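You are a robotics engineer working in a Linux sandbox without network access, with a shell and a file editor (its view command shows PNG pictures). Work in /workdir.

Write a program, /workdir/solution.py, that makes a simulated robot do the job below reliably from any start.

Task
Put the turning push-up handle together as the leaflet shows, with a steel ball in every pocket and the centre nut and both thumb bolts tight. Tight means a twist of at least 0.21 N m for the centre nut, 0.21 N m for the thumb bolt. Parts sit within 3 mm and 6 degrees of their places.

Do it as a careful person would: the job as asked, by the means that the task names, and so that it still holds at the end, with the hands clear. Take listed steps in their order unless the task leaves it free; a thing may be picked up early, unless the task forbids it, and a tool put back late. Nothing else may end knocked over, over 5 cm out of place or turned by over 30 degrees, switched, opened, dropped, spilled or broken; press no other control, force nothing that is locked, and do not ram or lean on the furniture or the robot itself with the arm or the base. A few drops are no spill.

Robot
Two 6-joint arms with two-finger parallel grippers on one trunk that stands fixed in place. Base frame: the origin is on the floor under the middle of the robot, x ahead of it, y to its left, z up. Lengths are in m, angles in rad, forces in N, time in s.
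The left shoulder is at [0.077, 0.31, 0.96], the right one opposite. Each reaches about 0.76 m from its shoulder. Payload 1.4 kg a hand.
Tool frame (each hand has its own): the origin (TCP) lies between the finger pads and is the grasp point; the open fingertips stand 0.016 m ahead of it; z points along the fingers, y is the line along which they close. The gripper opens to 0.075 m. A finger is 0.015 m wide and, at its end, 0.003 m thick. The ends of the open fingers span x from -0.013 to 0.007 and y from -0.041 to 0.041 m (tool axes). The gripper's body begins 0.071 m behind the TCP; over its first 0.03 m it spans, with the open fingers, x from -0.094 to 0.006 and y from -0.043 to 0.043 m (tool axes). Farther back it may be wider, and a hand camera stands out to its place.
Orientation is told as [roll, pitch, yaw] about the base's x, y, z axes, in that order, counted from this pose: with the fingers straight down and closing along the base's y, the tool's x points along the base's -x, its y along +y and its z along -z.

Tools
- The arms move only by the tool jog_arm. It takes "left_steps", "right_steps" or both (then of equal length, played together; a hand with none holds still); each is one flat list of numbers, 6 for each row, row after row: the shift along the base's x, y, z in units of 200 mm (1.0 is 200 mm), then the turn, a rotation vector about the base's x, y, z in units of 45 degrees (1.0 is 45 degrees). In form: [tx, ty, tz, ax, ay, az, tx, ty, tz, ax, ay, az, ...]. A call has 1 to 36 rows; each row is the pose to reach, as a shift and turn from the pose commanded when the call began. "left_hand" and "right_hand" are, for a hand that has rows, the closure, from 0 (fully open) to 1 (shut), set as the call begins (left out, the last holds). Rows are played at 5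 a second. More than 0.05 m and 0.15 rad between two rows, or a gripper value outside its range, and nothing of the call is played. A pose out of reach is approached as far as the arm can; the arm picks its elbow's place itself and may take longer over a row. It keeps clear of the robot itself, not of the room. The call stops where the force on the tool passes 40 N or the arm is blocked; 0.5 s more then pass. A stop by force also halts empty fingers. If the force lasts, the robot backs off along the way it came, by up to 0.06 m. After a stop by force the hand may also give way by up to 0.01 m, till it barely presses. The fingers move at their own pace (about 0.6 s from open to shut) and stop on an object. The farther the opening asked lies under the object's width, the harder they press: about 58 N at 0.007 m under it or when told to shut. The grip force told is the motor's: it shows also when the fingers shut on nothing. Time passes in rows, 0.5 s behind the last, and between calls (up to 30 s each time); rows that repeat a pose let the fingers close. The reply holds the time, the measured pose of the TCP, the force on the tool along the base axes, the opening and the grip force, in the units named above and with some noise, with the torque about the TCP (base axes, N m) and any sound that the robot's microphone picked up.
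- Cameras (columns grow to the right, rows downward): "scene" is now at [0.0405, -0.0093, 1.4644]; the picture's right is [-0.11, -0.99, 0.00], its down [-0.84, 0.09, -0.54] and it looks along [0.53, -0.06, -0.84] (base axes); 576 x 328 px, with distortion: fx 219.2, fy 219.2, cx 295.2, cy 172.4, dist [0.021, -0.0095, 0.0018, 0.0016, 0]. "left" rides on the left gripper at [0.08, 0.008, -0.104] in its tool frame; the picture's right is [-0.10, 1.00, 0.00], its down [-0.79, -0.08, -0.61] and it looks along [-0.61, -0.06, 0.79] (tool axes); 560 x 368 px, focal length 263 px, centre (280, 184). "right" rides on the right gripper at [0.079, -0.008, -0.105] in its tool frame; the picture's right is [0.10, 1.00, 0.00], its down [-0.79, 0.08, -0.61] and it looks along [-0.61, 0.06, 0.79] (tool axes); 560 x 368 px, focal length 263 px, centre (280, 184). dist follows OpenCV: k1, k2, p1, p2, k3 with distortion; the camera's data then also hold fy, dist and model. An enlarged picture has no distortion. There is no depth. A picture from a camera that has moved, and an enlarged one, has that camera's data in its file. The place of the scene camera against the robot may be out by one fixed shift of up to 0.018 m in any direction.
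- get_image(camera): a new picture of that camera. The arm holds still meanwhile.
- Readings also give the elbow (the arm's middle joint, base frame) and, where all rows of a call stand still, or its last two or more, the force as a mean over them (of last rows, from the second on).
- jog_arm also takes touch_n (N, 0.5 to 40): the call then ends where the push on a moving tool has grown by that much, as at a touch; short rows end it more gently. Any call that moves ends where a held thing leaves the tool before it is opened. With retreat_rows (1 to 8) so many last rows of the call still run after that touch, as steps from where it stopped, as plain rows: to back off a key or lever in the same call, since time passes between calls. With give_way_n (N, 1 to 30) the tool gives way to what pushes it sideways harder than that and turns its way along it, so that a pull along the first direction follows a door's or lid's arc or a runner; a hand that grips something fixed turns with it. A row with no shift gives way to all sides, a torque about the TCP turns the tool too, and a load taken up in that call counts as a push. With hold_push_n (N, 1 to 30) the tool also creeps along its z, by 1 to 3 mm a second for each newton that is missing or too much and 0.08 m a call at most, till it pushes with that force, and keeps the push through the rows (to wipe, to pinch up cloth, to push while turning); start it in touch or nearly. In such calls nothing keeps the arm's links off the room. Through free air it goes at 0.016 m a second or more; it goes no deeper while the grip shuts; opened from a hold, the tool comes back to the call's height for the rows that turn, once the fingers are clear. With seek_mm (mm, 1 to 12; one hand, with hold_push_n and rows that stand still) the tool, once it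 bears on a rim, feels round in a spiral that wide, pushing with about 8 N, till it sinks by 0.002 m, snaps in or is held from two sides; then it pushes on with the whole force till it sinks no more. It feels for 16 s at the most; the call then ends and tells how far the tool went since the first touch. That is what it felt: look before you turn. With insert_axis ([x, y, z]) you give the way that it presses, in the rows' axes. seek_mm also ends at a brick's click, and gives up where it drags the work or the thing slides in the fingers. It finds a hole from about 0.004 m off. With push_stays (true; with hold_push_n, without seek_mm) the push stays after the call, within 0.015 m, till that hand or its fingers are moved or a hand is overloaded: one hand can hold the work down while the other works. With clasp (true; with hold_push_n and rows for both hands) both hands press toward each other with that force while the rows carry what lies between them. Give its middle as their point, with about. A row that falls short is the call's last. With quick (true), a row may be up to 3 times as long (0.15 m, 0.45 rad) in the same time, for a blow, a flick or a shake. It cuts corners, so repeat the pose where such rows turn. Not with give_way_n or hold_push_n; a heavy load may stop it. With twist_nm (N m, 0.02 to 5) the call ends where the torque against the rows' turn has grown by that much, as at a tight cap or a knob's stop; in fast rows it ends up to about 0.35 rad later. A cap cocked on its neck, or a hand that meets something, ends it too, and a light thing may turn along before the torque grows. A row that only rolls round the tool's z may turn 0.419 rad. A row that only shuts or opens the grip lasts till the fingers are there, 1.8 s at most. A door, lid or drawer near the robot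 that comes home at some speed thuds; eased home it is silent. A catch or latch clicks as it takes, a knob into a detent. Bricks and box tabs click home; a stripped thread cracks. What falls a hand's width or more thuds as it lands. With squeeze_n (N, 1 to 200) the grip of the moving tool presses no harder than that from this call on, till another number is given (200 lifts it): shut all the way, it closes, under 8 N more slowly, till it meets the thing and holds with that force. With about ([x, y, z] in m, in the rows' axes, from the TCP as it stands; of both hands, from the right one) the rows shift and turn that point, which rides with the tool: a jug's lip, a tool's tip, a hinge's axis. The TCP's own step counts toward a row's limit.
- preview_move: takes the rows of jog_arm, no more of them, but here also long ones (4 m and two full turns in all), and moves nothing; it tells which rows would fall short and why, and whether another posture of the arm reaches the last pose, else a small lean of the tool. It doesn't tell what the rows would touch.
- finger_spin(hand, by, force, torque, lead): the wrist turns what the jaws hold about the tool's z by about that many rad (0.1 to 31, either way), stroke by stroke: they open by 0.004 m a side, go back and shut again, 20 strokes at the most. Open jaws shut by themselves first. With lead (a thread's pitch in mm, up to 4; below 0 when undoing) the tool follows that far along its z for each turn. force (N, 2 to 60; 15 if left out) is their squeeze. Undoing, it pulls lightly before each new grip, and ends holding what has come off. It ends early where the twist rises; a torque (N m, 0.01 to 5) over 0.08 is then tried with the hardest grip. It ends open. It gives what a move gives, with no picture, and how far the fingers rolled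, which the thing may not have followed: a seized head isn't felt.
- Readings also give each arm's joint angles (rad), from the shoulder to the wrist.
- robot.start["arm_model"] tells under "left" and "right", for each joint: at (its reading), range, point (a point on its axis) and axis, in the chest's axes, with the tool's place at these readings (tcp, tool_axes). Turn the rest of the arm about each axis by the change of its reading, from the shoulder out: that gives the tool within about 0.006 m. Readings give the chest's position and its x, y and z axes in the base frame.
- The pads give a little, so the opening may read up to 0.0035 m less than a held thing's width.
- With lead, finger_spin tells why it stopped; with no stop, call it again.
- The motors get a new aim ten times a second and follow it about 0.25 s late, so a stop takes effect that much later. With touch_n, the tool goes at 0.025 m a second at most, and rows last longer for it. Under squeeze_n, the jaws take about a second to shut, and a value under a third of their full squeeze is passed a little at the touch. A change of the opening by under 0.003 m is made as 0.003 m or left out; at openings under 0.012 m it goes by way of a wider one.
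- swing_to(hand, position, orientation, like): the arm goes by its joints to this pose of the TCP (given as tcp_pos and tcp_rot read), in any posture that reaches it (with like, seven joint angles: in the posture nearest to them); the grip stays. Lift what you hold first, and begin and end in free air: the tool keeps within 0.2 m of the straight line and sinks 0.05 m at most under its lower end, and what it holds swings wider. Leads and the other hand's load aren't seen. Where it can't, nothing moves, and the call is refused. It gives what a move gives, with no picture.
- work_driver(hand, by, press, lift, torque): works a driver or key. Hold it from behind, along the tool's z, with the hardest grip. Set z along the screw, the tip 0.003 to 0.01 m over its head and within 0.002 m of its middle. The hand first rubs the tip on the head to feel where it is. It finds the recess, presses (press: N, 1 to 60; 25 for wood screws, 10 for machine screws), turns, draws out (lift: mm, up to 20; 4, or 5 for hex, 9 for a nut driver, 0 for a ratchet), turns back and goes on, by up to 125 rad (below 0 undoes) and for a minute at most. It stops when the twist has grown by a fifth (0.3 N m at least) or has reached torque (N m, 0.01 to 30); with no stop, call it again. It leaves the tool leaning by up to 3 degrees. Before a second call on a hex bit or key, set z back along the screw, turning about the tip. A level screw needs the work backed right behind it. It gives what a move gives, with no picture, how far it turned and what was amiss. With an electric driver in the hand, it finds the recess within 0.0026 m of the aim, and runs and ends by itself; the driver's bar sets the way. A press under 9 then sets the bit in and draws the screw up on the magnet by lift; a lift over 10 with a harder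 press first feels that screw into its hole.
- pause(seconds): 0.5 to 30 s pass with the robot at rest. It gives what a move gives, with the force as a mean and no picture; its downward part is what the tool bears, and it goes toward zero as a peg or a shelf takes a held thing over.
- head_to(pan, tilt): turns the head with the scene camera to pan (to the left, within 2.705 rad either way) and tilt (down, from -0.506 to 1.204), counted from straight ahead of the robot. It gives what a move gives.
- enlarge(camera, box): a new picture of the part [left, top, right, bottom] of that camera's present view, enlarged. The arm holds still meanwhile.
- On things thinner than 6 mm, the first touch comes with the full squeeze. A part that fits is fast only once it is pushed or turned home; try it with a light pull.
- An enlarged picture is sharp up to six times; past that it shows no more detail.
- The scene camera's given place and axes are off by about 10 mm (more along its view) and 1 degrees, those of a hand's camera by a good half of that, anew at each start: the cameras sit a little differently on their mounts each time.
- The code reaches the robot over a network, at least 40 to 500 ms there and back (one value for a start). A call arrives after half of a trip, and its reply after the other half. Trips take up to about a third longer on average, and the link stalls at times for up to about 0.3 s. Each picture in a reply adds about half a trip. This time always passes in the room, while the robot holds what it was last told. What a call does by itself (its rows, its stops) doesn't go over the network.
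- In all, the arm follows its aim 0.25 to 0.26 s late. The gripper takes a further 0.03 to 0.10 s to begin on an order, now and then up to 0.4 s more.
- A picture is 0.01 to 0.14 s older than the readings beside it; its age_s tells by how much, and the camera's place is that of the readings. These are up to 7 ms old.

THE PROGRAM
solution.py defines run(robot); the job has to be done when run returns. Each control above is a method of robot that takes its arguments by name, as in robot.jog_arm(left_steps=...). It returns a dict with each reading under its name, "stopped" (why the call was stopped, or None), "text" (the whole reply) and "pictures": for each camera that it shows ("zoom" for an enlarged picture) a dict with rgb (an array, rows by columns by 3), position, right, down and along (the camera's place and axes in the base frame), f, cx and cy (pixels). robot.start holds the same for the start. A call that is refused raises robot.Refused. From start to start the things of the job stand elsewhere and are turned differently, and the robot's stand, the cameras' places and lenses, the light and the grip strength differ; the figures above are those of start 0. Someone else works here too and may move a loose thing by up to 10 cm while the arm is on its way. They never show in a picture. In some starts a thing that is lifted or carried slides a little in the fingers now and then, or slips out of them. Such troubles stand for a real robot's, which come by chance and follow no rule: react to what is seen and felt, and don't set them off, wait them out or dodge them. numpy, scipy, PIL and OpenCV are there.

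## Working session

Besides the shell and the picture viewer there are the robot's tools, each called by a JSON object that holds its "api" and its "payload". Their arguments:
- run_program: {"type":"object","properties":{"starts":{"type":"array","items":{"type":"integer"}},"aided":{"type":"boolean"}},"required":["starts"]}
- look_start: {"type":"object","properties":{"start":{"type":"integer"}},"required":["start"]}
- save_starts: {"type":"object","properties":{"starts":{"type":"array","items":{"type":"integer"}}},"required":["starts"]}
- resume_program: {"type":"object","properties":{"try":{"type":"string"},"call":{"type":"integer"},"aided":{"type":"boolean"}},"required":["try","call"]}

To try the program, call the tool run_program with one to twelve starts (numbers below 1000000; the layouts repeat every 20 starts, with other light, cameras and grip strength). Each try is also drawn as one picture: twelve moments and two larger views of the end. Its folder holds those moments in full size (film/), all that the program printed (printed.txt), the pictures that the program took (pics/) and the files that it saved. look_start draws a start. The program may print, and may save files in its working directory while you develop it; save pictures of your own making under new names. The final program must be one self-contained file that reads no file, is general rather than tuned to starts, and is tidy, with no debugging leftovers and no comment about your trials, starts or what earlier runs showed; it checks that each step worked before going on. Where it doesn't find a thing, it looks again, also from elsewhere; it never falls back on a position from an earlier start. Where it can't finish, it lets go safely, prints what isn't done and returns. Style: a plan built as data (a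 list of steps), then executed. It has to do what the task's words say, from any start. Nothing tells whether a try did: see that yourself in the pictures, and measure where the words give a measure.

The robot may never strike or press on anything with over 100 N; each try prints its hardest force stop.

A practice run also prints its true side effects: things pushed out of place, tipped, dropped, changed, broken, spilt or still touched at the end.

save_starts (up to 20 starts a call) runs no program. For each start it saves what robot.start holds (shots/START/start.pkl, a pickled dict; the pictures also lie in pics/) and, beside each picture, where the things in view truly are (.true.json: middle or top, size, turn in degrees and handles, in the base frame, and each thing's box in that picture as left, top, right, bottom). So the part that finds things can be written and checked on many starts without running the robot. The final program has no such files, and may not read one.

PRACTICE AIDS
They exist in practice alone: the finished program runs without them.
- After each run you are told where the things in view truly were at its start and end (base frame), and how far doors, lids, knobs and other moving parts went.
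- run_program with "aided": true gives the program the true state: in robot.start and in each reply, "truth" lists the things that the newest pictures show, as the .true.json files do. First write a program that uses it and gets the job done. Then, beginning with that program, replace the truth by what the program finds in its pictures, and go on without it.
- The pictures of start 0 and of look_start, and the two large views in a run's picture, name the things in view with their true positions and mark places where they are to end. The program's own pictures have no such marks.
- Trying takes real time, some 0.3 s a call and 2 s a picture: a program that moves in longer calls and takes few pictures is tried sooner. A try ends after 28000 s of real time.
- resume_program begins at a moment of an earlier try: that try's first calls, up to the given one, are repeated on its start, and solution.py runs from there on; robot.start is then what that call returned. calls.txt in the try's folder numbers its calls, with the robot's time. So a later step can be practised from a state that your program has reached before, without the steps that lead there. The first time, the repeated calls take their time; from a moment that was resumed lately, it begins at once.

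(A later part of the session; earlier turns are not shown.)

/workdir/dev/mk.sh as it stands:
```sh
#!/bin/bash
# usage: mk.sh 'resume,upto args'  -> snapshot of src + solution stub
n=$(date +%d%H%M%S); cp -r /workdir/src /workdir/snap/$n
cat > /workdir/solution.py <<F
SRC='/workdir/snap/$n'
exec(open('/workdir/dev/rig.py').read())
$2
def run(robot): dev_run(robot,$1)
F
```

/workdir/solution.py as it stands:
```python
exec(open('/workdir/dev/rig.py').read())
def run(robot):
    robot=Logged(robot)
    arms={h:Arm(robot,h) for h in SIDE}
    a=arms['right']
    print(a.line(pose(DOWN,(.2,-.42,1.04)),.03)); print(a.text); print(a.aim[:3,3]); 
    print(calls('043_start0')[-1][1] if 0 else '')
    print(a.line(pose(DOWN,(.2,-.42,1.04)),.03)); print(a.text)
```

```bash
cd /workdir; cat src/j_survey.py; dev/mk.sh 'upto=99'
```

```text
# ---------------------------------------------------------------- finding things on the table

MAP_PIXEL = 0.0008
MAP_LOW, MAP_HIGH = np.array([0.1, -0.72]), np.array([0.86, 0.72])


def overhead(views):
    """Joins pictures taken from one point into one that looks straight down on the table."""
    eye = views[0].camera[:3, 3]
    height, width = np.round((MAP_HIGH - MAP_LOW) / MAP_PIXEL).astype(int)
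    rows, columns = np.mgrid[:height, :width].astype(np.float32)
    ground = np.stack([MAP_HIGH[0] - rows * MAP_PIXEL, MAP_HIGH[1] - columns * MAP_PIXEL, TABLE_Z + 0 * rows], -1)
    total, weights = np.zeros((height, width, 3), np.float32), np.full((height, width), 1e-9, np.float32)
    for view in views:
        uv = view.pixels(ground).astype(np.float32)
        weight = (np.clip(np.minimum(uv, view.size - 1 - uv).min(-1), 0, 40) * (view.f / 1000) ** 6).astype(np.float32)
        total += weight[..., None] * view.colours(uv, view.rgb)
        weights += weight
    cy, cx = (MAP_HIGH - eye[:2]) / MAP_PIXEL + 0.5
    return View(dict(rgb=(total / weights[..., None]).astype(np.uint8), f=(eye[2] - TABLE_Z) / MAP_PIXEL, cx=cx, cy=cy,
                     right=-EY, down=-EX, along=-EZ, position=eye))


def hue_masks(view):
    """Where the picture has each of the colours that matter, judged against the table's."""
    tones = view.tones
    light, red, yellow = tones.mean(2), tones[..., 0] - tones[..., 1], tones[..., 1] - tones[..., 2]
    beige = (abs(yellow - 0.175) < 0.09) & (abs(red - 0.17) < 0.15) & (light > 4.2)
    if beige.sum() < 500:
        raise Trouble("no table in the picture")
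    for _ in range(2):
        light, red, yellow = (channel - np.median(channel[beige]) for channel in (light, red, yellow))
        beige = (abs(yellow) < 0.06) & (abs(red) < 0.06) & (light > -0.7)
    neutral = (yellow < -0.07) & (red < 0.25) & view.rgb.any(2)
    smooth = cv2.GaussianBlur(light, (0, 0), 1.5)
    return dict(table=beige, red=red > 0.35, wood=(yellow > 0.08) & (yellow < 0.3) & (red < 0.35), bronze=yellow > 0.29,
                dark=(red < 0.1) & (neutral & (smooth < -0.2) | (smooth < -0.7)), steel=neutral & (smooth > -0.33),
                white=neutral & (red < -0.035) & (light > 0.0))


def disk(radius):
    return cv2.getStructuringElement(cv2.MORPH_ELLIPSE, (2 * int(radius / MAP_PIXEL) + 1,) * 2)


def largest_patch(mask):
    """Convex outline of the largest patch in a mask, without its thin offshoots."""
    solid = ndimage.binary_fill_holes(np.pad(cv2.morphologyEx(mask.astype(np.uint8), cv2.MORPH_CLOSE, disk(0.002)),
                                             ((1, 0), (0, 0)), constant_values=1))[1:]
    solid = cv2.morphologyEx(solid.astype(np.uint8), cv2.MORPH_OPEN, disk(0.008))
    outlines = cv2.findContours(solid, cv2.RETR_EXTERNAL, cv2.CHAIN_APPROX_SIMPLE)[0]
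    return cv2.convexHull(max(outlines, key=cv2.contourArea))[:, 0] if outlines else None


def silhouette(solids, project, size, grow=0.0):
    mask = np.zeros(size[::-1], np.uint8)
    for frame, half, is_round in solids:
        ring = [rz(a)[:2, 0] for a in np.arange(24) * np.pi / 12] if is_round else itertools.product((-1, 1), repeat=2)
        P = apply(frame, [(half + grow) * (x, y, z) for x, y in ring for z in (-1, 1)])
        cv2.fillConvexPoly(mask, cv2.convexHull(np.round(8 * project(P)).astype(np.int32)), 1, shift=3)
    return mask > 0


def rests(turn, height, span, step=10):
    """Poses on the table with one turn, at headings up to `span` degrees."""
    return [pose(rz(yaw * DEG) @ turn, (0, 0, TABLE_Z + height)) for yaw in range(0, span, step)]


UP, FALLEN = np.eye(3), ry(np.pi / 2)
SIGNS = {  # a kind's colour, and for each way it can rest, the solids of that colour and the poses
    BASE: ("dark", [(BASE.solids[:1], rests(UP, 0, 60, 6))]),
    DISC: ("red", [(DISC.solids[:1], rests(UP, 0, 180, 6))]),
    TRAY: ("wood", [(TRAY.solids[:1], rests(UP, 0, 180, 6))]),
    BLOCK: ("wood", [(BLOCK.solids, rests(UP, 0, 180, 6))]),
    BAR: ("dark", [(BAR.solids, sum((rests(rx(roll * DEG), 0.016, 180) for roll in range(0, 180, 30)), []))]),
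    REST: ("wood", [(REST.solids, rests(UP, 0, 180, 6))]),
    NUT: ("dark", [([cylinder(0.014, 0.006, 0.0166)], rests(UP, 0, 60, 15))]),
    BOLT: ("red", [(BOLT.solids[1:2], rests(ry(82.5 * DEG), 0.0028, 360, 6))]),
    BUSH: ("bronze", [(BUSH.solids, rests(UP, 0, 1)), (BUSH.solids, rests(FALLEN, 0.01, 180, 15))]),
    UPRIGHT: ("steel", [([cylinder(0.0105, 0.054, 0.058)], rests(UP, 0, 1)),
                        ([cylinder(0.007, 0, SPIGOT_TOP)], rests(FALLEN, 0.011, 360))]),
    BALL: ("steel", [([cylinder(0.007, -0.001, 0.001)], rests(UP, BALL_RADIUS, 1))]),
}
FIXTURES = (TRAY, BLOCK, REST)
SUPPORTS = (BASE, DISC) + FIXTURES
SURE = 0.22


def play_about(thing, pivot, shifts, turns):
    """Information matrix for a thing that may shift along these vectors and turn about these, round a pivot."""
    spread, lever = np.zeros((6, 6)), np.eye(6)
    spread[:3, :3], spread[3:, 3:] = (np.transpose(vectors) @ vectors for vectors in (shifts, turns))
    lever[:3, 3:] = np.cross(np.eye(3), thing.pose[:3, 3] - pivot).T
    return np.linalg.inv(lever @ spread @ lever.T)


def resting(thing, shift, height):
    """What is believed of a loose thing: it may turn about the vertical and roll, but hardly tip."""
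    tip = 0.04 if thing.kind is BOLT else 0.004
    return play_about(thing, thing.middle, np.diag([shift, shift, height]),
                      np.vstack([tip * np.eye(3), 0.1 * EZ, 0.25 * thing.axis]))


def along_sight(T, point, eye, rise):
    """T raised along the line of sight to one of its points."""
    return shifted(T, (eye - point) * rise / (eye - point)[2])


def settled(thing, supports, eye):
    """The pose of a thing, found as if on the table, once it is raised onto what it lies on."""
    for support in supports if thing.kind not in SUPPORTS else ():
        _, half, is_round = support.kind.solids[0]
        rise = support.pose[2, 3] + 2 * half[2] - TABLE_Z
        if support.kind is REST:
            rise, half = 0.006, np.array([0.025, 0.008]) * (abs(thing.axis @ support.pose[:3, 0]) > 0.98)
        raised = Thing(thing.kind, along_sight(thing.pose, thing.middle, eye, rise))
        x, y, _ = abs(apply(inv(support.pose), raised.middle))
        if np.hypot(x, y) < half[0] if is_round else x < half[0] and y < half[1]:
            return raised.pose
    return thing.pose


class Finder:
    """Finds things in a picture from overhead: by colour and size first, then by their edges."""

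    def __init__(self, view, blanks=()):
        self.view, self.masks, self.screens, self.supports = view, hue_masks(view), [], []
        self.blanks = blanks    # things that were looked for in vain
        self.log = []  # DEV
        self.covered, self.region = np.zeros(view.size[::-1], bool), np.ones(view.size[::-1], bool)

    def keep_to(self, table):
        self.region = table.region(self.view, 0.03)
        self.masks["dark"] &= table.region(self.view, -0.002)
        self.masks["steel"] &= table.region(self.view, 0.03, -0.012)

    def explain(self, thing, grow=0.002):
        """Takes what a known thing accounts for out of the masks."""
        view, kind = self.view, thing.kind
        shadow = silhouette(thing.solids(), view.pixels, view.size, grow)
        for hue in ("wood",) if kind in FIXTURES else ("dark",) if kind is BASE else self.masks:
            self.masks[hue] = self.masks[hue] & ~shadow
        if kind is BASE and shadow.any():
            light = view.tones.mean(2)
            self.masks["steel"] &= ~shadow | (light > np.median(light[shadow]) + 0.22)
            self.masks["steel"] &= ~silhouette(thing.solids()[1:2], view.pixels, view.size, 0.002)
        if kind in SUPPORTS:
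            self.supports.insert(0, thing)
        self.covered |= shadow
        self.screens.append((kind.shape, thing.pose))

    def spots(self, kind, patch, poses, count):
        """Where the kind's colour shows in the outline of the patch: for each spot the share and the poses."""
        mask = self.masks[SIGNS[kind][0]] + np.float32(0.6 * (kind in FIXTURES)) * self.covered
        mask = cv2.resize(mask.astype(np.float32), None, fx=0.5, fy=0.5, interpolation=cv2.INTER_AREA)
        half, shares, known = int((1.1 * kind.radius + 0.008) / MAP_PIXEL / 2), [], {}
        for T in poses:
            solids, middle = [(T @ frame, *more) for frame, *more in patch], (T @ patch[0][0])[:3, 3]
            heading_matters = kind not in (BASE, DISC, NUT, BOLT)
            key = round(heading(T[:3, 0 if kind is BAR or kind in FIXTURES else 2]), 2) * heading_matters
            if key not in known:
                inner, near, far = (silhouette(solids, lambda P: half - (P - middle)[:, 1::-1] / MAP_PIXEL / 2,
                                               (2 * half + 1,) * 2, grow and grow + 0.08 * patch[0][1].max())
                                    for grow in (0, 0.003, 0.007))
                kernel = inner / inner.sum() - 0.7 * (far & ~near) / (far & ~near).sum()
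                known[key] = cv2.filter2D(mask, -1, kernel.astype(np.float32), borderType=cv2.BORDER_CONSTANT)
            shares.append(known[key])
        best = np.max(list(known.values()), 0) * self.region[:2 * len(mask):2, :2 * mask.shape[1]:2]
        for _ in range(count):
            y, x = np.unravel_index(best.argmax(), best.shape)
            if best[y, x] < 0.22:
                break
            middles = [(T, (T @ patch[0][0])[:3, 3]) for T, share in zip(poses, shares) if share[y, x] > 0.85 * best[y, x]]
            yield float(best[y, x]), [shifted(T, self.view.on_level((2 * x + 0.5, 2 * y + 0.5), middle[2]) - middle)
                                      for T, middle in middles]
            cv2.circle(best, (int(x), int(y)), int(0.55 * half), 0, -1)

    def candidates(self, kind, count, rise=0.0, height=0.004):
        """Scores and things fitted at the likeliest spots, the best first, and how high each seemed to float."""
        found, eye = [], self.view.camera[:3, 3]
        for patch, poses in SIGNS[kind][1]:
            for share, starts in self.spots(kind, patch, [shifted(T, rise * EZ) for T in poses], count):
                starts = [settled(Thing(kind, T), self.supports, eye) for T in starts]
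                part = self.view.crop(Thing(kind, starts[0]).middle, 2 * kind.radius + 0.015)
                starts = sorted((slide(part, kind.shape, T, 0.003 + 0.12 * kind.radius, self.screens) for T in starts),
                                key=lambda start: -start[1])
                best = max((fit([part], kind.shape, T, resting(Thing(kind, T), 0.003, height), screens=self.screens,
                                spreads=(3, 2, 1.5, 1, 1)) for T, _ in starts[:6]), key=lambda found: found.quality)
                thing = Thing(kind, best.pose)
                afloat = thing.middle[2] - Thing(kind, starts[0][0]).middle[2]
                thing.pose = along_sight(thing.pose, thing.middle, eye, -afloat)
                found.append((share * best.quality, thing, rise + afloat))
        return sorted(found, key=lambda entry: -entry[0])

    def find(self, kind, count):
        things = []
        for score, thing, _ in self.candidates(kind, 3 * count + 2) if count else ():
            doubted = [blank for blank in self.blanks if blank.kind is kind and score < 0.5]
            apart = all(norm(thing.middle - other.middle) > 0.014 for other in things + doubted)
            self.log.append((kind.name, round(score, 2), apart and len(things) < count, thing.middle))  # DEV
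            if score > SURE and apart and len(things) < count:
                things.append(thing)
        for thing in things:
            self.explain(thing)
        return things

    def find_all(self, counts):
        """So many things of each kind, the large ones first, each on what it lies on."""
        things = [thing for kind in SIGNS for thing in self.find(kind, counts.get(kind, 0))]
        for bar in (thing for thing in things if thing.kind is BAR):
            bar.pose = settled(bar, [thing for thing in things if thing.kind is REST], self.view.camera[:3, 3])
        return things

    def height_error(self):
        """How much higher than it is the table seems to be, judged by the size of the handle's base."""
        found = [entry for rise in (-0.04, -0.02, 0, 0.02, 0.04) for entry in self.candidates(BASE, 1, rise, 0.02)]
        if not found:
            raise Trouble("the handle's base isn't in view")
        return max(found, key=lambda entry: entry[0])[2]


class Table:
    """The table's outline, and the furniture round it, from the picture from overhead."""

    def __init__(self, finder):
        view, masks = finder.view, finder.masks
        top = largest_patch(cv2.morphologyEx(masks["table"].astype(np.uint8), cv2.MORPH_OPEN, disk(0.008)))
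        if top is None:
            raise Trouble("the table isn't in view")
        corners = view.on_level(cv2.boxPoints(cv2.minAreaRect(top)), TABLE_Z)
        self.pose = standing(corners.mean(0), wrap(heading(corners[1] - corners[0]), np.pi / 2))
        self.half = abs(apply(inv(self.pose), corners[0]))
        depth, width, _ = self.half
        self.furniture = [brick((depth, -2, 0), (depth + 1, 2, 2)),                 # wall
                          brick((-depth - 0.1, width + 0.04, 0), (1, 2, 0.23)),     # tool chest
                          brick((-0.05, -2, 0), (1, -width - 0.06, 0.09))]          # boxes on the side table
        self.leaflet = []
        sheet = largest_patch(masks["white"])
        if sheet is not None and cv2.contourArea(sheet) * MAP_PIXEL ** 2 > 0.01:
            P = apply(inv(self.pose), view.on_level(sheet, TABLE_Z))
            left, right = P[np.argmax(P @ (-1, 0.3, 0))], P[np.argmax(P @ (-1, -0.3, 0))]
            foot = pose(rz(heading(left - right) - np.pi / 2) @ ry(25 * DEG), (left + right) / 2)
            half_width = norm(left - right) / 2 + 0.008
            frame, half, _ = brick((-0.003, -half_width, 0), (0.1, half_width, 0.32))
            self.leaflet = [(foot @ frame, half, False)]

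    def solids(self):
        return [(self.pose @ frame, *more) for frame, *more in self.furniture + self.leaflet]

    def region(self, view, aside, ahead=0.0):
        """The part of a picture that shows the table top, and so much beyond its edges."""
        frame, half, _ = brick(-self.half - (ahead / 2, aside, 0), self.half + (ahead, aside, 0.001))
        top = silhouette([(self.pose @ frame, half, False)], view.pixels, view.size)
        return top & ~silhouette([(self.pose @ frame @ pose(p=(0.002 - half[0], 0, 0)), half * (0.02, 1, 1), False)
                                  for frame, half, _ in self.leaflet], view.pixels, view.size)

    def free_spots(self, margin):
        """Points on the table top, well inside its edges."""
        xs, ys = (np.arange(margin - half, half - margin, 0.02) for half in self.half[:2])
        return apply(self.pose, [(x, y, 0) for x in xs for y in ys])


def head_picture(robot):
    """The table as the head's camera sees it, put together from enlarged pictures."""
    robot.head_to(pan=0.0, tilt=1.0)
    whole, tiles = View(robot.get_image(camera="scene")["pictures"]["scene"]), []
    for x, y, span in [(0.52, 0, 0.75)] + list(itertools.product((0.3, 0.49, 0.68), (0.45, 0.15, -0.15, -0.45), [0.22])):
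        point = np.array([x, y, TABLE_Z])
        size = whole.size / np.clip(whole.size[0] / 2 / (whole.scale(point) * span), 1, 6)
        corner = np.clip(whole.pixels(point) - size / 2, 0, whole.size - size)
        reply = robot.enlarge(camera="scene", box=np.r_[corner, corner + size].round(2).tolist())
        tiles.append(View(reply["pictures"]["zoom"]))
    return overhead(tiles)
```

{"api": "run_program", "payload": {"starts": [0,10], "aided": true}}

```text
start 0: the program ran to its end; ended at 2500 s after 1361 calls; force stops 0; side effects: none; picture: runs/044_start0/film.png
truly, at the start (base frame, m): handle base middle [0.496, -0.056, 0.767], turned -178.0 degrees; steel ball middle [0.523, 0.119, 0.748], turned -114.0 degrees; steel ball middle [0.511, 0.298, 0.748], turned -3.0 degrees; steel ball middle [0.358, 0.175, 0.748], turned 97.0 degrees; steel ball middle [0.592, 0.349, 0.748], turned -9.0 degrees; steel ball middle [0.381, -0.101, 0.748], turned -12.0 degrees; bronze bush middle [0.564, 0.273, 0.753], turned -140.0 degrees; turning disc middle [0.393, -0.304, 0.753], turned -101.0 degrees; grip bar middle [0.69, -0.342, 0.756], turned 179.0 degrees; upright middle [0.359, 0.226, 0.77], turned -38.0 degrees; upright middle [0.372, 0.315, 0.77], turned -49.0 degrees; centre nut middle [0.546, 0.215, 0.748], turned 9.0 degrees; thumb bolt middle [0.535, -0.245, 0.749], turned -174.0 degrees; thumb bolt middle [0.703, -0.183, 0.749], turned 167.0 degrees; pencil middle [0.42, 0.7, 0.964], turned -100.0 degrees; top accessory chest drawer middle [0.465, 0.82, 0.863], slid to 0.0 (shut 0.0, open 0.375)
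truly, at the end (base frame, m): handle base middle [0.495, -0.055, 0.767], turned 179.0 degrees; steel ball middle [0.523, -0.011, 0.76], turned -19.0 degrees; steel ball middle [0.471, -0.009, 0.76], turned -23.0 degrees; steel ball middle [0.518, -0.101, 0.76], turned -58.0 degrees; bronze bush middle [0.494, -0.056, 0.765], turned 179.0 degrees; turning disc middle [0.495, -0.055, 0.781], turned -96.0 degrees; grip bar middle [0.494, -0.055, 0.848], turned -95.0 degrees; upright middle [0.489, -0.11, 0.815], turned -92.0 degrees; upright middle [0.5, 0.0, 0.815], turned 148.0 degrees; centre nut middle [0.495, -0.055, 0.786], turned -59.0 degrees; thumb bolt middle [0.489, -0.11, 0.826], turned -80.0 degrees; thumb bolt middle [0.501, 0.0, 0.826], turned -174.0 degrees; pencil middle [0.42, 0.7, 0.964], turned -100.0 degrees; yellow plug middle [0.405, -0.611, 0.747], turned 1.0 degrees; green plug middle [0.477, -0.641, 0.747], turned 1.0 degrees
truly, parts that move: top accessory chest drawer slides from 0 (shut) to 375 (open) mm: 0 at the start, 0 to 0 on the way, 0 at the end
 commanded pose is now the measured one
  stroke 17 71 [-2.   0.7 -2.6] -0.01 0.0281
  part bolt 0.86 184 [-1.   0.   0.  -0.6  2.5  3. ]
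   wrench 0 -0.09 -0.1 [ 0.1 -1.1 -0.6] [ 0.5 -1.3  4.2]
   wrench 1 -0.05 -2.2 [-0.2 -1.2 -1.3] [1.  0.4 8.5]
   wrench 2 -0.03 -4.4 [-0.2 -1.  -1.3] [1.7 1.  7.7]
   wrench 3 -0.0 -7.1 [-0.4 -0.6 -1.2] [0.7 0.2 6.3]
   wrench 4 0.02 -9.7 [-0.3 -1.2 -1.1] [1.7 1.2 8.4]
   wrench 5 0.04 -12.3 [-0.7 -0.9 -1.2] [-0.4 -0.3  7.5]
   wrench 6 0.04 -14.8 [-0.2 -1.3 -0.9] [ 6.8  1.9 10.1]
   wrench 7 0.01 -17.6 [-0.6 -1.  -1.4] [ 1.  -0.2  9.9]
   wrench 8 0.03 -19.8 [-0.3 -1.3 -1.4] [-0.1  0.3  6.5]
   wrench 9 -0.03 -22.3 [-0.5 -1.  -1.4] [-0.7 -0.9  7.8]
   wrench 10 0.0 -24.8 [-0.8 -1.2 -1.6] [-6.6 -2.9  6.2]
   wrench 11 0.05 -27.0 [-0.6 -0.8 -1.3] [-0.8 -1.5  7.3]
   wrench 12 -0.01 -29.8 [-1.  -0.5 -1.2] [0.3 0.8 8.7]
  stroke 18 30 [ 0.3  0.3 -0.4] -0.01 0.0271
   ! stopped in row 7 (right hand): the torque grew by the amount asked; the commanded pose is now the measured one stopped in row 7 (right hand): the torque grew by the amount asked; the commanded pose is now the measured one
  stroke 19 44 [-0.2  0.2 -0.1] -0.01 0.0277
  part bolt 0.76 184 [-0.1  0.8 -0.2  1.9  1.1 12.9]
   wrench 0 0.01 -0.1 [ 0.1 -0.3 -0.4] [-0.2 -0.7  2.8]
   wrench 1 0.09 -1.1 [-0.9 -1.  -1.1] [ 0.2 -0.2  7.6]
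   wrench 2 0.11 -3.6 [-0.5 -1.4 -1.1] [-0.4 -1.4  8.5]
   wrench 3 0.13 -6.0 [ 0.3 -1.8 -1.1] [-2.3 -1.2  8.1]
   wrench 4 0.19 -8.6 [ 0.2 -2.2 -1.1] [-0.1 -0.1 10.2]
   wrench 5 0.21 -11.2 [ 0.2 -2.3 -1.1] [ 0.1 -0.5  9.3]
   wrench 6 0.23 -13.4 [ 0.2 -2.3 -1.3] [-0.9 -0.9 10.8]
   wrench 7 0.24 -16.0 [ 0.4 -2.2 -1.3] [-1.9 -0.6 10.2]
   wrench 8 0.17 -19.0 [ 0.9 -1.6 -1.3] [-4.6 -0.9  8.9]
   wrench 9 0.24 -21.4 [ 0.6 -1.2 -1.3] [-2.3 -0.3 11.1]
   wrench 10 0.26 -23.4 [ 0.5 -1.2 -1.2] [-0.8  0.6 11.2]
   wrench 11 0.31 -25.8 [ 0.4 -1.  -1.4] [-0.5  0.6 11.8]
   wrench 12 0.32 -28.3 [ 0.5 -0.9 -1.4] [-3.3 -0.1 10.5]
   wrench 13 0.35 -30.7 [ 0.9 -0.6 -1.2] [-5.8 -1.3 10.1]
   wrench 14 0.32 -33.2 [ 1.  -0.5 -1.2] [-4.2 -1.1 10.4]
   wrench 15 0.38 -35.9 [ 0.8 -0.5 -1.2] [-1.6  0.4 12.4]
  TRUTH base[0,0,27] bush[-1,-1,25] disc[0,0,41] bar[-1,0,108] upright[-6,-55,75] upright[5,55,75] nut[0,0,46] bolt[-6,-55,86] bolt[6,55,86]
STEP 21 take the hands away @call 1360 t=2505
  TRUTH base[0,0,27] bush[-1,-1,25] disc[0,0,41] bar[-1,0,108] upright[-6,-55,75] upright[5,55,75] nut[0,0,46] bolt[-6,-55,86] bolt[6,55,86]
DONE @call 1361 t=2507

start 10: the program ran to its end; ended at 589 s after 396 calls; force stops 0; side effects: none; picture: runs/044_start10/film.png
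truly, at the start (base frame, m): handle base middle [0.48, -0.025, 0.767], turned -90.0 degrees; steel ball middle [0.29, 0.172, 0.748], turned 173.0 degrees; steel ball middle [0.336, 0.04, 0.748], turned 17.0 degrees; steel ball middle [0.391, 0.312, 0.748], turned 170.0 degrees; steel ball middle [0.477, 0.204, 0.748], turned -116.0 degrees; steel ball middle [0.346, 0.172, 0.756], turned -14.0 degrees; steel ball middle [0.305, -0.012, 0.748], turned 50.0 degrees; bronze bush middle [0.494, 0.101, 0.753], turned -49.0 degrees; turning disc middle [0.377, -0.262, 0.753], turned 4.0 degrees; grip bar middle [0.653, -0.262, 0.756], turned 82.0 degrees; upright middle [0.344, 0.285, 0.77], turned -175.0 degrees; upright middle [0.48, 0.252, 0.77], turned 96.0 degrees; centre nut middle [0.332, -0.107, 0.748], turned 3.0 degrees; thumb bolt middle [0.607, -0.155, 0.749], turned 20.0 degrees; thumb bolt middle [0.552, -0.341, 0.749], turned -86.0 degrees; leaflet middle [0.654, 0.115, 0.882], turned -90.0 degrees
truly, at the end (base frame, m): handle base middle [0.48, -0.025, 0.767], turned -90.0 degrees; steel ball middle [0.524, 0.001, 0.76], turned -70.0 degrees; steel ball middle [0.479, 0.028, 0.76], turned 104.0 degrees; steel ball middle [0.435, -0.05, 0.76], turned -140.0 degrees; steel ball middle [0.48, -0.076, 0.76], turned -148.0 degrees; steel ball middle [0.524, -0.05, 0.76], turned 3.0 degrees; steel ball middle [0.434, 0.0, 0.76], turned 101.0 degrees; bronze bush middle [0.48, -0.025, 0.765], turned -41.0 degrees; turning disc middle [0.477, -0.028, 0.789], turned 80.0 degrees; grip bar middle [0.653, -0.262, 0.756], turned 82.0 degrees; upright middle [0.344, 0.285, 0.77], turned -175.0 degrees; upright middle [0.48, 0.252, 0.77], turned 96.0 degrees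; centre nut middle [0.332, -0.107, 0.748], turned 3.0 degrees; thumb bolt middle [0.607, -0.155, 0.749], turned 20.0 degrees; thumb bolt middle [0.552, -0.341, 0.749], turned -86.0 degrees; yellow plug middle [0.355, -0.611, 0.747], turned 1.0 degrees
oad 0.92 83 [ 0.  -0.2 -0.4 -0.1 -0.   0. ] 0.0148
  load 0.84 84 [-0.3 -0.4 -0.7 -0.4  0.4 -0. ] 0.0148
  part base 0.88 558 [-0.1  0.3 -0.5 -1.1 -0.4 -3.7]
  part ball 0.89 109 [-2.   1.   1.7  0.  -0.   0. ]
  TRUTH base[0,0,27] ball[44,26,20]t23 ball[-1,53,20]t11 ball[-45,-25,20]t2 ball[0,-51,20]t32 ball[44,-25,20]t19 ball[-46,25,20]t20
STEP 8 see that every pocket holds a ball @call 229 t=322
  survey base [ 0.473 -0.023  0.752] weak {} missing [] built 7
  TRUTH base[0,0,27] ball[44,26,20]t23 ball[-1,53,20]t11 ball[-45,-25,20]t2 ball[0,-51,20]t32 ball[44,-25,20]t19 ball[-46,25,20]t20
STEP 9 put the bush on the stud @call 245 t=341
 take bush [0.485 0.103 0.753] left cost 0.55 [10, 10]
  loose bush 0.84 161 [-0.7  2.5 -1.2  0.9 -1.9 -0. ]
  loose bush 0.93 236 [-0.2 -0.2  0.4  2.7 -1.   4.2]
  load 0.88 133 [-0.8  1.  -0.4  3.9 -3.6  0.2] 0.018
  load 0.87 134 [-1.3  1.5  0.1 -1.4  2.4  0. ] 0.018
  part base 0.87 495 [-1.4  0.2 -0.5 -3.  -0.2 -2.9]
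  load 0.85 134 [-0.8  1.7 -0.  -1.3  2.8 -0. ] 0.018
  part base 0.87 436 [ 0.4  0.6  0.  -2.7 -0.1  0.2]
  peck 0 [ 0.2  0.1 -2.2]
  peck 1 [ 0.2  0.1 -1.7]
  peck 2 [ 1.8 -1.8 -2.9]
  peck 3 [ 2.9 -2.4 -5.3]
  part bush 0.83 351 [0.1 1.8 0.4 1.8 2.9 0.1]
  TRUTH base[0,0,27] bush[0,0,25]
STEP 10 put the disc on the bush @call 281 t=396
  prices [1.1 0.9 0.8 0.6 0.5 0.5 0.5 0.4 0.5 0.5 0.6 0.6 0.7 0.8 0.8 1.  1.  1.1]
 take disc [ 0.372 -0.259  0.75 ] right cost 0.05 [0, 0]
  loose disc 0.94 485 [-3.  -2.4 -1.7 -2.5  0.2  3.7]
  loose disc 0.91 534 [-0.1 -1.   0.1 -2.6  1.  -1.7]
  load 0.93 438 [ 0.1  0.4  0.8  0.7 -3.2  5.1] 0.0313
  load 0.86 436 [-0.2 -1.2 -0.2 -4.3  2.3  2. ] 0.0313
  part base 0.91 233 [ 0.3 -1.3  1.2 -1.5  0.7 -1.2]
  load 0.85 436 [-0.1 -1.1  0.6 -2.4  1.   1.9] 0.0313
  part base 0.9 231 [ 0.3 -0.5  0.  -1.   0.8  1.3]
  peck 0 [-0.7 -0.6 -0.7]
  peck 1 [-1.8 -0.8 -1.2]
  peck 2 [-0.3 -1.  -1. ]
  peck 3 [ 0.6 -0.1 -1. ]
  peck 4 [-0.  -0.8 -1.7]
  peck 5 [ 0.5  0.7 -1.4]
  peck 6 [ 0.1  0.7 -1.4]
  peck 7 [ 0.3  1.  -1.5]
  peck 8 [-0.4 -0.8 -2. ]
  part disc 0.39 520 [ -2.1  -2.   -3.    0.9  -1.1 -13.3]
put the disc on the bush: the disc doesn't sit in its place
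put the disc on the bush: the handle's base isn't in view
put the disc on the bush: the handle's base isn't in view
put the disc on the bush: the handle's base isn't in view
put the disc on the bush: the handle's base isn't in view
  TRUTH base[0,0,27] bush[0,0,25] disc[-3,-3,49]t11
FAILED 10 put the disc on the bush
```

```bash
cd /workdir; grep -v "wrench\|^  cal\|stroke\|  load\|  part\|  loose" runs/044_start0/printed.txt | cut -c1-200 | head -150
```

```text
STEP 0 find the parts @call 0 t=0
  survey base [ 0.497 -0.05   0.752] weak {} missing [] built 1
STEP 1 calibrate the arms @call 17 t=20
  fingers 0.99
  rms 0.51
  rms 0.51
  errors [  0.    2.8   0.5 -42.9 -26.3  16.5   0.   -0.    2.5  -4.8  -3.9  -0.   -9.4  -6.    4.7  -3.9   3.6   5.5]
  fingers 0.95
  rms 0.85
  rms 0.85
  errors [  4.4   9.3   5.8  37.3  20.3 -40.4  19.6 -11.   -0.9  12.8 -14.4   0.   -4.4  -0.2  -5.9  -5.4  -4.8   3.2]
  survey base [ 0.509 -0.061  0.752] weak {} missing [] built 1
STEP 2 put ball 1 into a pocket @call 72 t=99
 take ball [ 0.392 -0.104  0.748] right cost 2.32 [20, 20]
  TRUTH base[0,0,27] ball[51,2,20]t24
STEP 3 put ball 2 into a pocket @call 97 t=135
 take ball [0.522 0.293 0.748] left cost 2.3 [20, 20]
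  TRUTH base[0,0,27] ball[24,47,20]t63 ball[51,2,20]t24
STEP 4 put ball 3 into a pocket @call 123 t=175
 take ball [0.367 0.164 0.748] left cost 1.77 [0, 0]
  TRUTH base[0,0,27] ball[24,46,20]t63 ball[-27,43,20]t22 ball[51,1,20]t24
STEP 5 put ball 4 into a pocket @call 149 t=210
 take ball [0.532 0.11  0.748] left cost 1.86 [0, 0]
  TRUTH base[0,0,27] ball[-51,0,20]t19 ball[24,47,20]t63 ball[-27,44,20]t22 ball[51,2,20]t24
STEP 6 put ball 5 into a pocket @call 175 t=249
 take ball [0.585 0.122 0.748] left cost 2.7 [20, 20]
  TRUTH base[0,0,27] ball[-51,0,20]t19 ball[24,47,20]t63 ball[-27,44,20]t22 ball[-25,-44,20]t37 ball[51,2,20]t24
STEP 7 put ball 6 into a pocket @call 200 t=282
 take ball [0.604 0.346 0.748] left cost 3.01 [30, 30]
  TRUTH base[0,0,27] ball[-51,0,20]t19 ball[24,47,20]t63 ball[-27,44,20]t22 ball[27,-43,20]t31 ball[51,2,20]t24
STEP 8 see that every pocket holds a ball @call 224 t=313
  survey base [ 0.509 -0.061  0.752] weak {'ball': 0.35} missing [] built 7
  TRUTH base[0,0,27] ball[-51,0,20]t19 ball[24,47,20]t63 ball[-27,44,20]t22 ball[27,-43,20]t31 ball[51,2,20]t24
STEP 9 put the bush on the stud @call 240 t=334
 take bush [0.575 0.268 0.753] left cost 0.84 [20, 20]
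  peck 0 [ 0.  -0.1 -2.4]
  peck 1 [ 2.8 -2.  -5.6]
  TRUTH base[0,0,27] bush[0,0,25]
STEP 10 put the disc on the bush @call 274 t=382
  prices [1.3 1.3 1.3 1.3 1.3 1.2 1.3 1.2 1.1 1.  0.9 1.5 1.6 1.  1.2 1.3 1.3 1.3]
 take disc [ 0.408 -0.307  0.75 ] right cost 0.1 [10, 10]
  peck 0 [-0.3  1.  -0.4]
  peck 1 [ 0.1  1.5 -2.6]
  TRUTH base[0,0,27] bush[0,0,25] disc[0,-1,48]t1
STEP 11 press the disc home @call 310 t=438
  press 3 [-1.3  0.3  1.6  0.6  4.8  1.1] [ 0.9 -0.2  2.6]
  press 6 [-1.6  0.2 -0.5  2.8  6.7  2.2] [1.7 1.4 6.4]
  press 10 [-2.   1.  -1.4  2.3  8.9  4.3] [0.4 1.5 9.3]
  press 13 [-2.5  0.1 -4.1 -0.8 12.8  2.5] [-1.  -0.7 12.3]
  press 16 [-2.4 -0.  -6.9 -0.8 12.8  2.5] [-2.3 -0.5 14.6]
  press 19 [-2.9  0.3 -7.4 -0.6 12.8 -0.5] [ 0.2  0.2 19.1]
  press 22 [-3.9 -0.2 -8.4 -2.3 17.9  0.7] [ 0.7  0.5 22.1]
  disc height 32.8
  press 4 [-0.5  1.1  1.6  3.9  1.8  1.5] [1.9 2.  4. ]
  press 8 [-0.6  0.3  0.8  7.  -2.1  2.4] [2.5 1.4 8. ]
  press 12 [-1.1  0.4  0.4  3.2  4.9  2.6] [ 1.   0.6 11.6]
  press 16 [-1.2  0.3 -0.4  2.2  6.7  2.7] [ 1.3  0.9 15.4]
  press 20 [-1.9  0.3 -1.2  1.3  8.4  2.7] [ 0.8  0.9 19.4]
  press 24 [-3.5 -1.4 -3.  -1.1 12.8  0.9] [ 0.5  0.5 24.1]
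  press 28 [-4.9 -0.8 -4.5 -6.4 22.4  1.2] [-2.  -1.9 27.1]
  disc height 28.0
  TRUTH base[0,0,27] bush[0,0,25] disc[-1,-1,41]
STEP 12 put the nut on the stud @call 345 t=505
 take nut [0.557 0.21  0.748] left cost 0.94 [20, 20]
  peck 0 [-0.8  0.6  0.2]
  peck 1 [-1.2  0.4  0.5]
  peck 2 [-1.6  0.7  0.3]
  peck 3 [ 0.  -0.5  0.2]
  peck 4 [-0.4  1.1 -0.1]
  peck 5 [-0.1  0.3  0.3]
  peck 6 [ 0.9 -0.1 -0.2]
  peck 7 [-0.1 -0.5 -0.2]
  peck 8 [ 0.9 -0.4  0.5]
  peck 9 [ 1.8  0.7 -0.6]
  peck 10 [ 0.9  0.8 -0.2]
  peck 11 [-2.   0.4 -0.1]
  peck 12 [-1.2 -0.4 -0.6]
  peck 13 [ 0.8 -0.2 -0.5]
  peck 0 [-0.7  0.5 -0.1]
  peck 1 [-2.  -0.   0.1]
  peck 2 [-1.2 -1.5 -0.3]
  peck 3 [ 0.6 -0.9 -0.4]
  peck 4 [-0.4 -0.3 -0.3]
  peck 5 [-0.2 -1.  -0.8]
  peck 6 [-0.3  0.2 -0.7]
  peck 7 [ 1.1  0.  -0.4]
  peck 8 [ 0.3  0.8 -0.6]
  peck 9 [ 0.3  1.2 -0.5]
  peck 10 [ 1.  -0.6 -0.8]
  peck 11 [-0.3 -0.2 -0.8]
  peck 12 [ 1.7 -0.5 -0.5]
  peck 13 [ 0.5  0.4 -4.3]
  TRUTH base[0,0,27] bush[-1,0,25] disc[-1,-1,41] nut[0,0,54]
STEP 13 tighten the nut @call 445 t=690
 stance right 0.13 12 [ 90. -30.]
   ! stopped in row 17 (right hand): the torque grew by the amount asked; the commanded pose is now the measured one stopped in row 17 (right hand): the torque grew by the amount asked; the commanded 
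  TRUTH base[0,0,27] bush[0,0,25] disc[0,-1,41] nut[0,0,46]
STEP 14 put the first upright into its socket @call 599 t=1039
 take upright [0.38  0.306 0.77 ] left cost 0.25 [10, 10]
  foot [1.5 0.7 8.8] 0.9
  foot [-0.   0.5  0.8] 0.5
  TRUTH base[0,0,27] bush[0,0,25] disc[0,-1,41] upright[-11,53,75] nut[0,0,46]
STEP 15 put the second upright into its socket @call 640 t=1103
 take upright [0.368 0.217 0.77 ] right cost 0.9 [30, 30]
  foot [-0.2  0.6  0.3] 0.1
  TRUTH base[0,0,27] bush[0,0,25] disc[0,-1,41] upright[10,-55,75] upright[-11,53,75] nut[0,0,46]
STEP 16 put the bar on the uprights @call 668 t=1146
 take bar [ 0.706 -0.343  0.756] right cost 2.12 [41, 41]
  pair 0.58 251 [-0.2 -1.4 -0.6  0.1 -0.3 -2.3]
  peck a [ 1.4  1.1 -4.6]
  bar [-0.5 -2.5 -0.3] 0.3
  TRUTH base[0,0,27] bush[0,0,25] disc[0,-1,41] bar[-1,-2,108] upright[9,-56,75] upright[-11,53,75] nut[0,0,46]
STEP 17 put the first bolt in @call 710 t=1196
 take bolt [ 0.72  -0.185  0.749] right cost 6.3 [50, 48]
 take bolt [0.376 0.066 0.749] left cost 2.07 [27, 55]
  peck 0 [ 1.3  0.1 -4.6]
  TRUTH base[0,0,27] bush[0,0,25] disc[0,-1,41] bar[-1,-1,108] upright[11,-55,76] upright[-12,53,75] nut[0,0,46] bolt[-11,53,90]
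STEP 18 tighten the first bolt @call 766 t=1271
 stance left 0.82 20 [-30. -90.]
   ! stopped in row 8 (left hand): the torque grew by the amount asked; the commanded pose is now the measured one stopped in row 8 (left hand): the torque grew by the amount asked; the commanded pose
  TRUTH base[0,0,27] bush[0,0,25] disc[-1,0,41] bar[-2,-1,108] upright[4,-55,76] upright[-7,54,75] nut[0,0,46] bolt[-6,54,86]
STEP 19 put the second bolt in @call 960 t=1706
 take bolt [ 0.551 -0.25   0.749] right cost 2.91 [18, 18]
 take bolt [ 0.437 -0.374  0.749] right cost 2.13 [27, 55]
put the second bolt in: the handle's bar isn't where it was
  survey base [ 0.503 -0.064  0.752] weak {} missing [] built 14
 take bolt [ 0.441 -0.367  0.749] right cost 2.12 [27, 55]
  peck 0 [ 2.  -1.3  0.1]
  peck 1 [ 1.3 -2.2 -0.2]
  peck 2 [ 1.2 -0.4 -0.1]
  peck 3 [-0.3  0.8 -0.3]
  peck 4 [ 0.4  0.5 -0.6]
  peck 5 [-1.2  0.3 -0.1]
  peck 6 [-0.4 -0.6  0.1]
  peck 7 [ 2.8 -1.1 -0.7]
  peck 0 [-0.6 -0.2 -2.6]
  peck 1 [ 0.3  0.8 -4.9]
  TRUTH base[0,0,27] bush[0,0,25] disc[-1,0,41] bar[-2,-1,108] upright[4,-55,75] upright[-7,54,76] nut[0,0,46] bolt[4,-55,90] bolt[-6,54,87]
STEP 20 tighten the second bolt @call 1090 t=1869
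 stance right 0.95 12 [ 90. -30.]
   ! stopped in row 14 (right hand): the torque grew by the amount asked; the commanded pose is now the measured one stopped in row 14 (right hand): the torque grew by the amount asked; the commanded 
   ! stopped in row 17 (right hand): the torque grew by the amount asked; the commanded pose is now the measured one stopped in row 17 (right hand): the torque grew by the amount asked; the commanded 
   ! stopped in row 10 (right hand): the torque grew by the amount asked; the commanded pose is now the measured one stopped in row 10 (right hand): the torque grew by the amount asked; the commanded 
   ! stopped in row 15 (right hand): the torque grew by the amount asked; the commanded pose is now the measured one stopped in row 15 (right hand): the torque grew by the amount asked; the commanded 
   ! stopped in row 11 (right hand): the torque grew by the amount asked; the commanded pose is now the measured one stopped in row 11 (right hand): the torque grew by the amount asked; the commanded 
   ! stopped in row 17 (right hand): the torque grew by the amount asked; the commanded pose is now the measured one stopped in row 17 (right hand): the torque grew by the amount asked; the commanded 
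   ! stopped in row 11 (right hand): the torque grew by the amount asked; the commanded pose is now the measured one stopped in row 11 (right hand): the torque grew by the amount asked; the commanded 
   ! stopped in row 7 (right hand): the torque grew by the amount asked; the commanded pose is now the measured one stopped in row 7 (right hand): the torque grew by the amount asked; the commanded po
  TRUTH base[0,0,27] bush[-1,-1,25] disc[0,0,41] bar[-1,0,108] upright[-6,-55,75] upright[5,55,75] nut[0,0,46] bolt[-6,-55,86] bolt[6,55,86]
STEP 21 take the hands away @call 1360 t=2505
```

View /workdir/runs/044_start0/film.png

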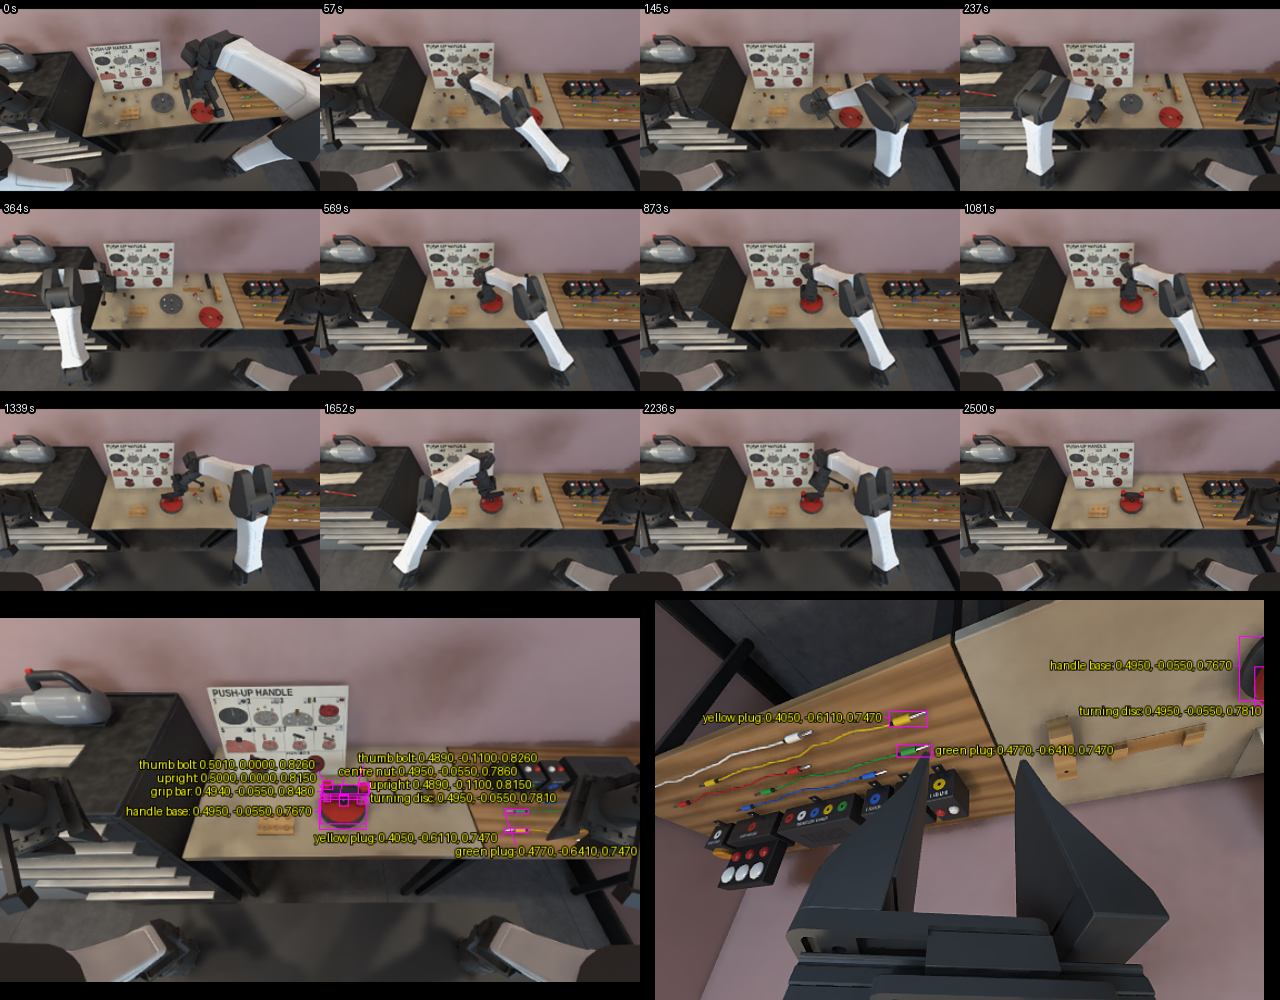

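```bash
cd /workdir; awk '/STEP 13/,/STEP 14/' runs/044_start0/printed.txt | grep -v "  part" | cut -c1-90; awk '/STEP 18/,/STEP 19/' runs/044_start0/printed.txt | grep -v "  part" | cut -c1-90
```

```text
STEP 13 tighten the nut @call 445 t=690
 stance right 0.13 12 [ 90. -30.]
  stroke 0 119 [-2.6  3.2 -2.4] 0.06 0.03
  stroke 1 120 [-4.   4.  -3.9] 0.12 0.03
  stroke 2 120 [-0.7  1.1 -4. ] 0.15 0.03
  stroke 3 120 [-1.8  2.1 -3.6] 0.07 0.03
  stroke 4 120 [-1.7  1.5 -3.3] 0.08 0.0297
  stroke 5 120 [-1.4  2.1 -4. ] 0.15 0.0297
  stroke 6 120 [0.3 0.6 0. ] 0.05 0.0297
  stroke 7 120 [-2.9  0.7 -8.2] 0.09 0.03
  stroke 8 120 [-1.2  1.6 -2.4] 0.11 0.0297
  stroke 9 120 [-0.1  1.4 -1. ] 0.03 0.0297
  stroke 10 120 [ 0.3  0.9 -2.7] 0.07 0.0297
  stroke 11 120 [-1.2  2.  -2.1] 0.03 0.0297
  stroke 12 119 [-2.2  2.6 -4.3] 0.11 0.0297
  stroke 13 120 [-0.9  1.3 -4.7] 0.12 0.0297
  stroke 14 120 [-0.4  1.1 -2.4] 0.02 0.0297
  stroke 15 120 [-0.2  0.7 -2.8] 0.09 0.0297
  stroke 16 120 [-2.   1.8 -2.2] 0.1 0.0297
   ! stopped in row 17 (right hand): the torque grew by the amount asked; the commanded po
  stroke 17 118 [-1.  2.  0.] -0.07 0.0297
   wrench 0 -0.01 0.0 [-0.2 -1.  -1. ] [2.6 0.2 4.1]
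   wrench 1 0.09 -1.0 [-0.6 -0.9 -1.6] [-4.1 -2.3  8.3]
   wrench 2 0.17 -3.3 [-0.3 -1.3 -1.4] [ 0.6 -0.1  8.2]
   wrench 3 0.18 -5.8 [-0.7 -1.  -1.6] [1.6 0.6 8.7]
   wrench 4 0.24 -8.5 [-0.7 -1.1 -1.8] [-2.7 -2.3  7.9]
   wrench 5 0.29 -11.0 [-0.9 -1.5 -1.8] [ 2.3 -0.1 10.7]
   wrench 6 0.32 -13.3 [-0.9 -1.8 -1.5] [ 0.5 -0.6  9.1]
   wrench 7 0.41 -15.9 [-1.2 -2.  -1.5] [ 2.5  0.5 11.8]
   wrench 8 0.42 -18.3 [-0.9 -1.7 -1.7] [-0.9 -0.6 10.6]
  TRUTH base[0,0,27] bush[0,0,25] disc[0,-1,41] nut[0,0,46]
STEP 14 put the first upright into its socket @call 599 t=1039
STEP 18 tighten the first bolt @call 766 t=1271
 stance left 0.82 20 [-30. -90.]
  stroke 0 59 [ 0.9  0.6 -3.4] 0.12 0.0274
  stroke 1 60 [ 0.9  1.7 -3.1] 0.05 0.0274
  stroke 2 60 [ 0.4  1.4 -0.8] 0.11 0.0274
  stroke 3 60 [ 2.   0.8 -1. ] 0.09 0.0271
  stroke 4 60 [ 0.7 -0.7 -0.1] 0.1 0.0271
  stroke 5 60 [2.  1.6 0.8] 0.02 0.0271
  stroke 6 59 [1.4 0.1 0.2] 0.12 0.0271
  stroke 7 60 [ 1.4  0.4 -1.1] 0.1 0.0274
  stroke 8 60 [ 0.3 -0.6  0.3] 0.06 0.0271
  stroke 9 60 [ 1.4  1.3 -0.2] 0.1 0.0271
  stroke 10 59 [ 1.3  0.8 -0.9] 0.04 0.0274
  stroke 11 60 [ 1.1  0.1 -0.5] 0.07 0.0271
  stroke 12 60 [ 1.4  3.2 -2.2] 0.14 0.0274
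  stroke 13 60 [ 1.1  1.1 -3.8] 0.07 0.0274
  stroke 14 60 [ 0.9  1.  -2.6] 0.07 0.0274
  stroke 15 60 [ 0.7  1.1 -0.1] 0.12 0.0274
  stroke 16 60 [ 0.8  0.5 -0.2] 0.09 0.0274
  stroke 17 60 [ 1.4  0.9 -0.4] 0.05 0.0274
  stroke 18 60 [1.  0.6 2.1] 0.1 0.0271
  stroke 19 60 [ 0.1 -0.2 -0.3] 0.08 0.0274
  stroke 20 60 [ 1.1  1.2 -0.5] 0.07 0.0274
  stroke 21 60 [ 1.3  2.5 -3.5] 0.05 0.0274
  stroke 22 60 [ 0.7  1.4 -2.6] 0.11 0.0274
   ! stopped in row 8 (left hand): the torque grew by the amount asked; the commanded pose
  stroke 23 58 [ 2.6  2.4 -3.7] -0.06 0.0274
   wrench 0 -0.09 0.0 [-0.4 -0.2 -1.1] [ 3.8 -2.7  6.4]
   wrench 1 0.01 -0.8 [-1.   0.2 -2.4] [ 1.9 -2.   8.9]
   wrench 2 0.06 -2.7 [-1.1 -0.1 -2.4] [ 0.9 -1.   7.2]
   wrench 3 0.07 -5.2 [-0.5  0.2 -2.3] [-1.5 -0.1  5.7]
   wrench 4 0.11 -8.2 [-0.5  0.1 -2.5] [ 0.  -0.3  7.2]
   wrench 5 0.11 -10.8 [ 0.1  0.4 -3. ] [-2.3  1.7  6.1]
   wrench 6 0.16 -13.1 [ 0.7  0.3 -3. ] [1.5 0.  6.8]
   wrench 7 0.16 -15.7 [ 0.4  0.4 -3.2] [1.1 1.3 7.9]
   wrench 8 0.19 -17.8 [ 0.3  0.4 -3.2] [1.5 0.7 9.4]
   wrench 9 0.26 -20.2 [-0.1  0.3 -3.3] [ 3.8  0.7 10.2]
   wrench 10 0.25 -22.9 [ 0.2 -0.  -3.3] [3.4 1.5 9.5]
   wrench 11 0.27 -25.4 [ 0.   0.2 -3.7] [1.8 2.  8.4]
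   wrench 12 0.38 -27.9 [-0.2 -0.2 -3.5] [ 2.8  0.9 10.9]
   wrench 13 0.33 -30.4 [-0.5 -0.3 -3.6] [1.8 2.3 9.1]
   wrench 14 0.36 -33.2 [ 0.1 -0.2 -3.7] [ 4.8  0.6 12.2]
  TRUTH base[0,0,27] bush[0,0,25] disc[-1,0,41] bar[-2,-1,108] upright[4,-55,76] upright[-
STEP 19 put the second bolt in @call 960 t=1706
```

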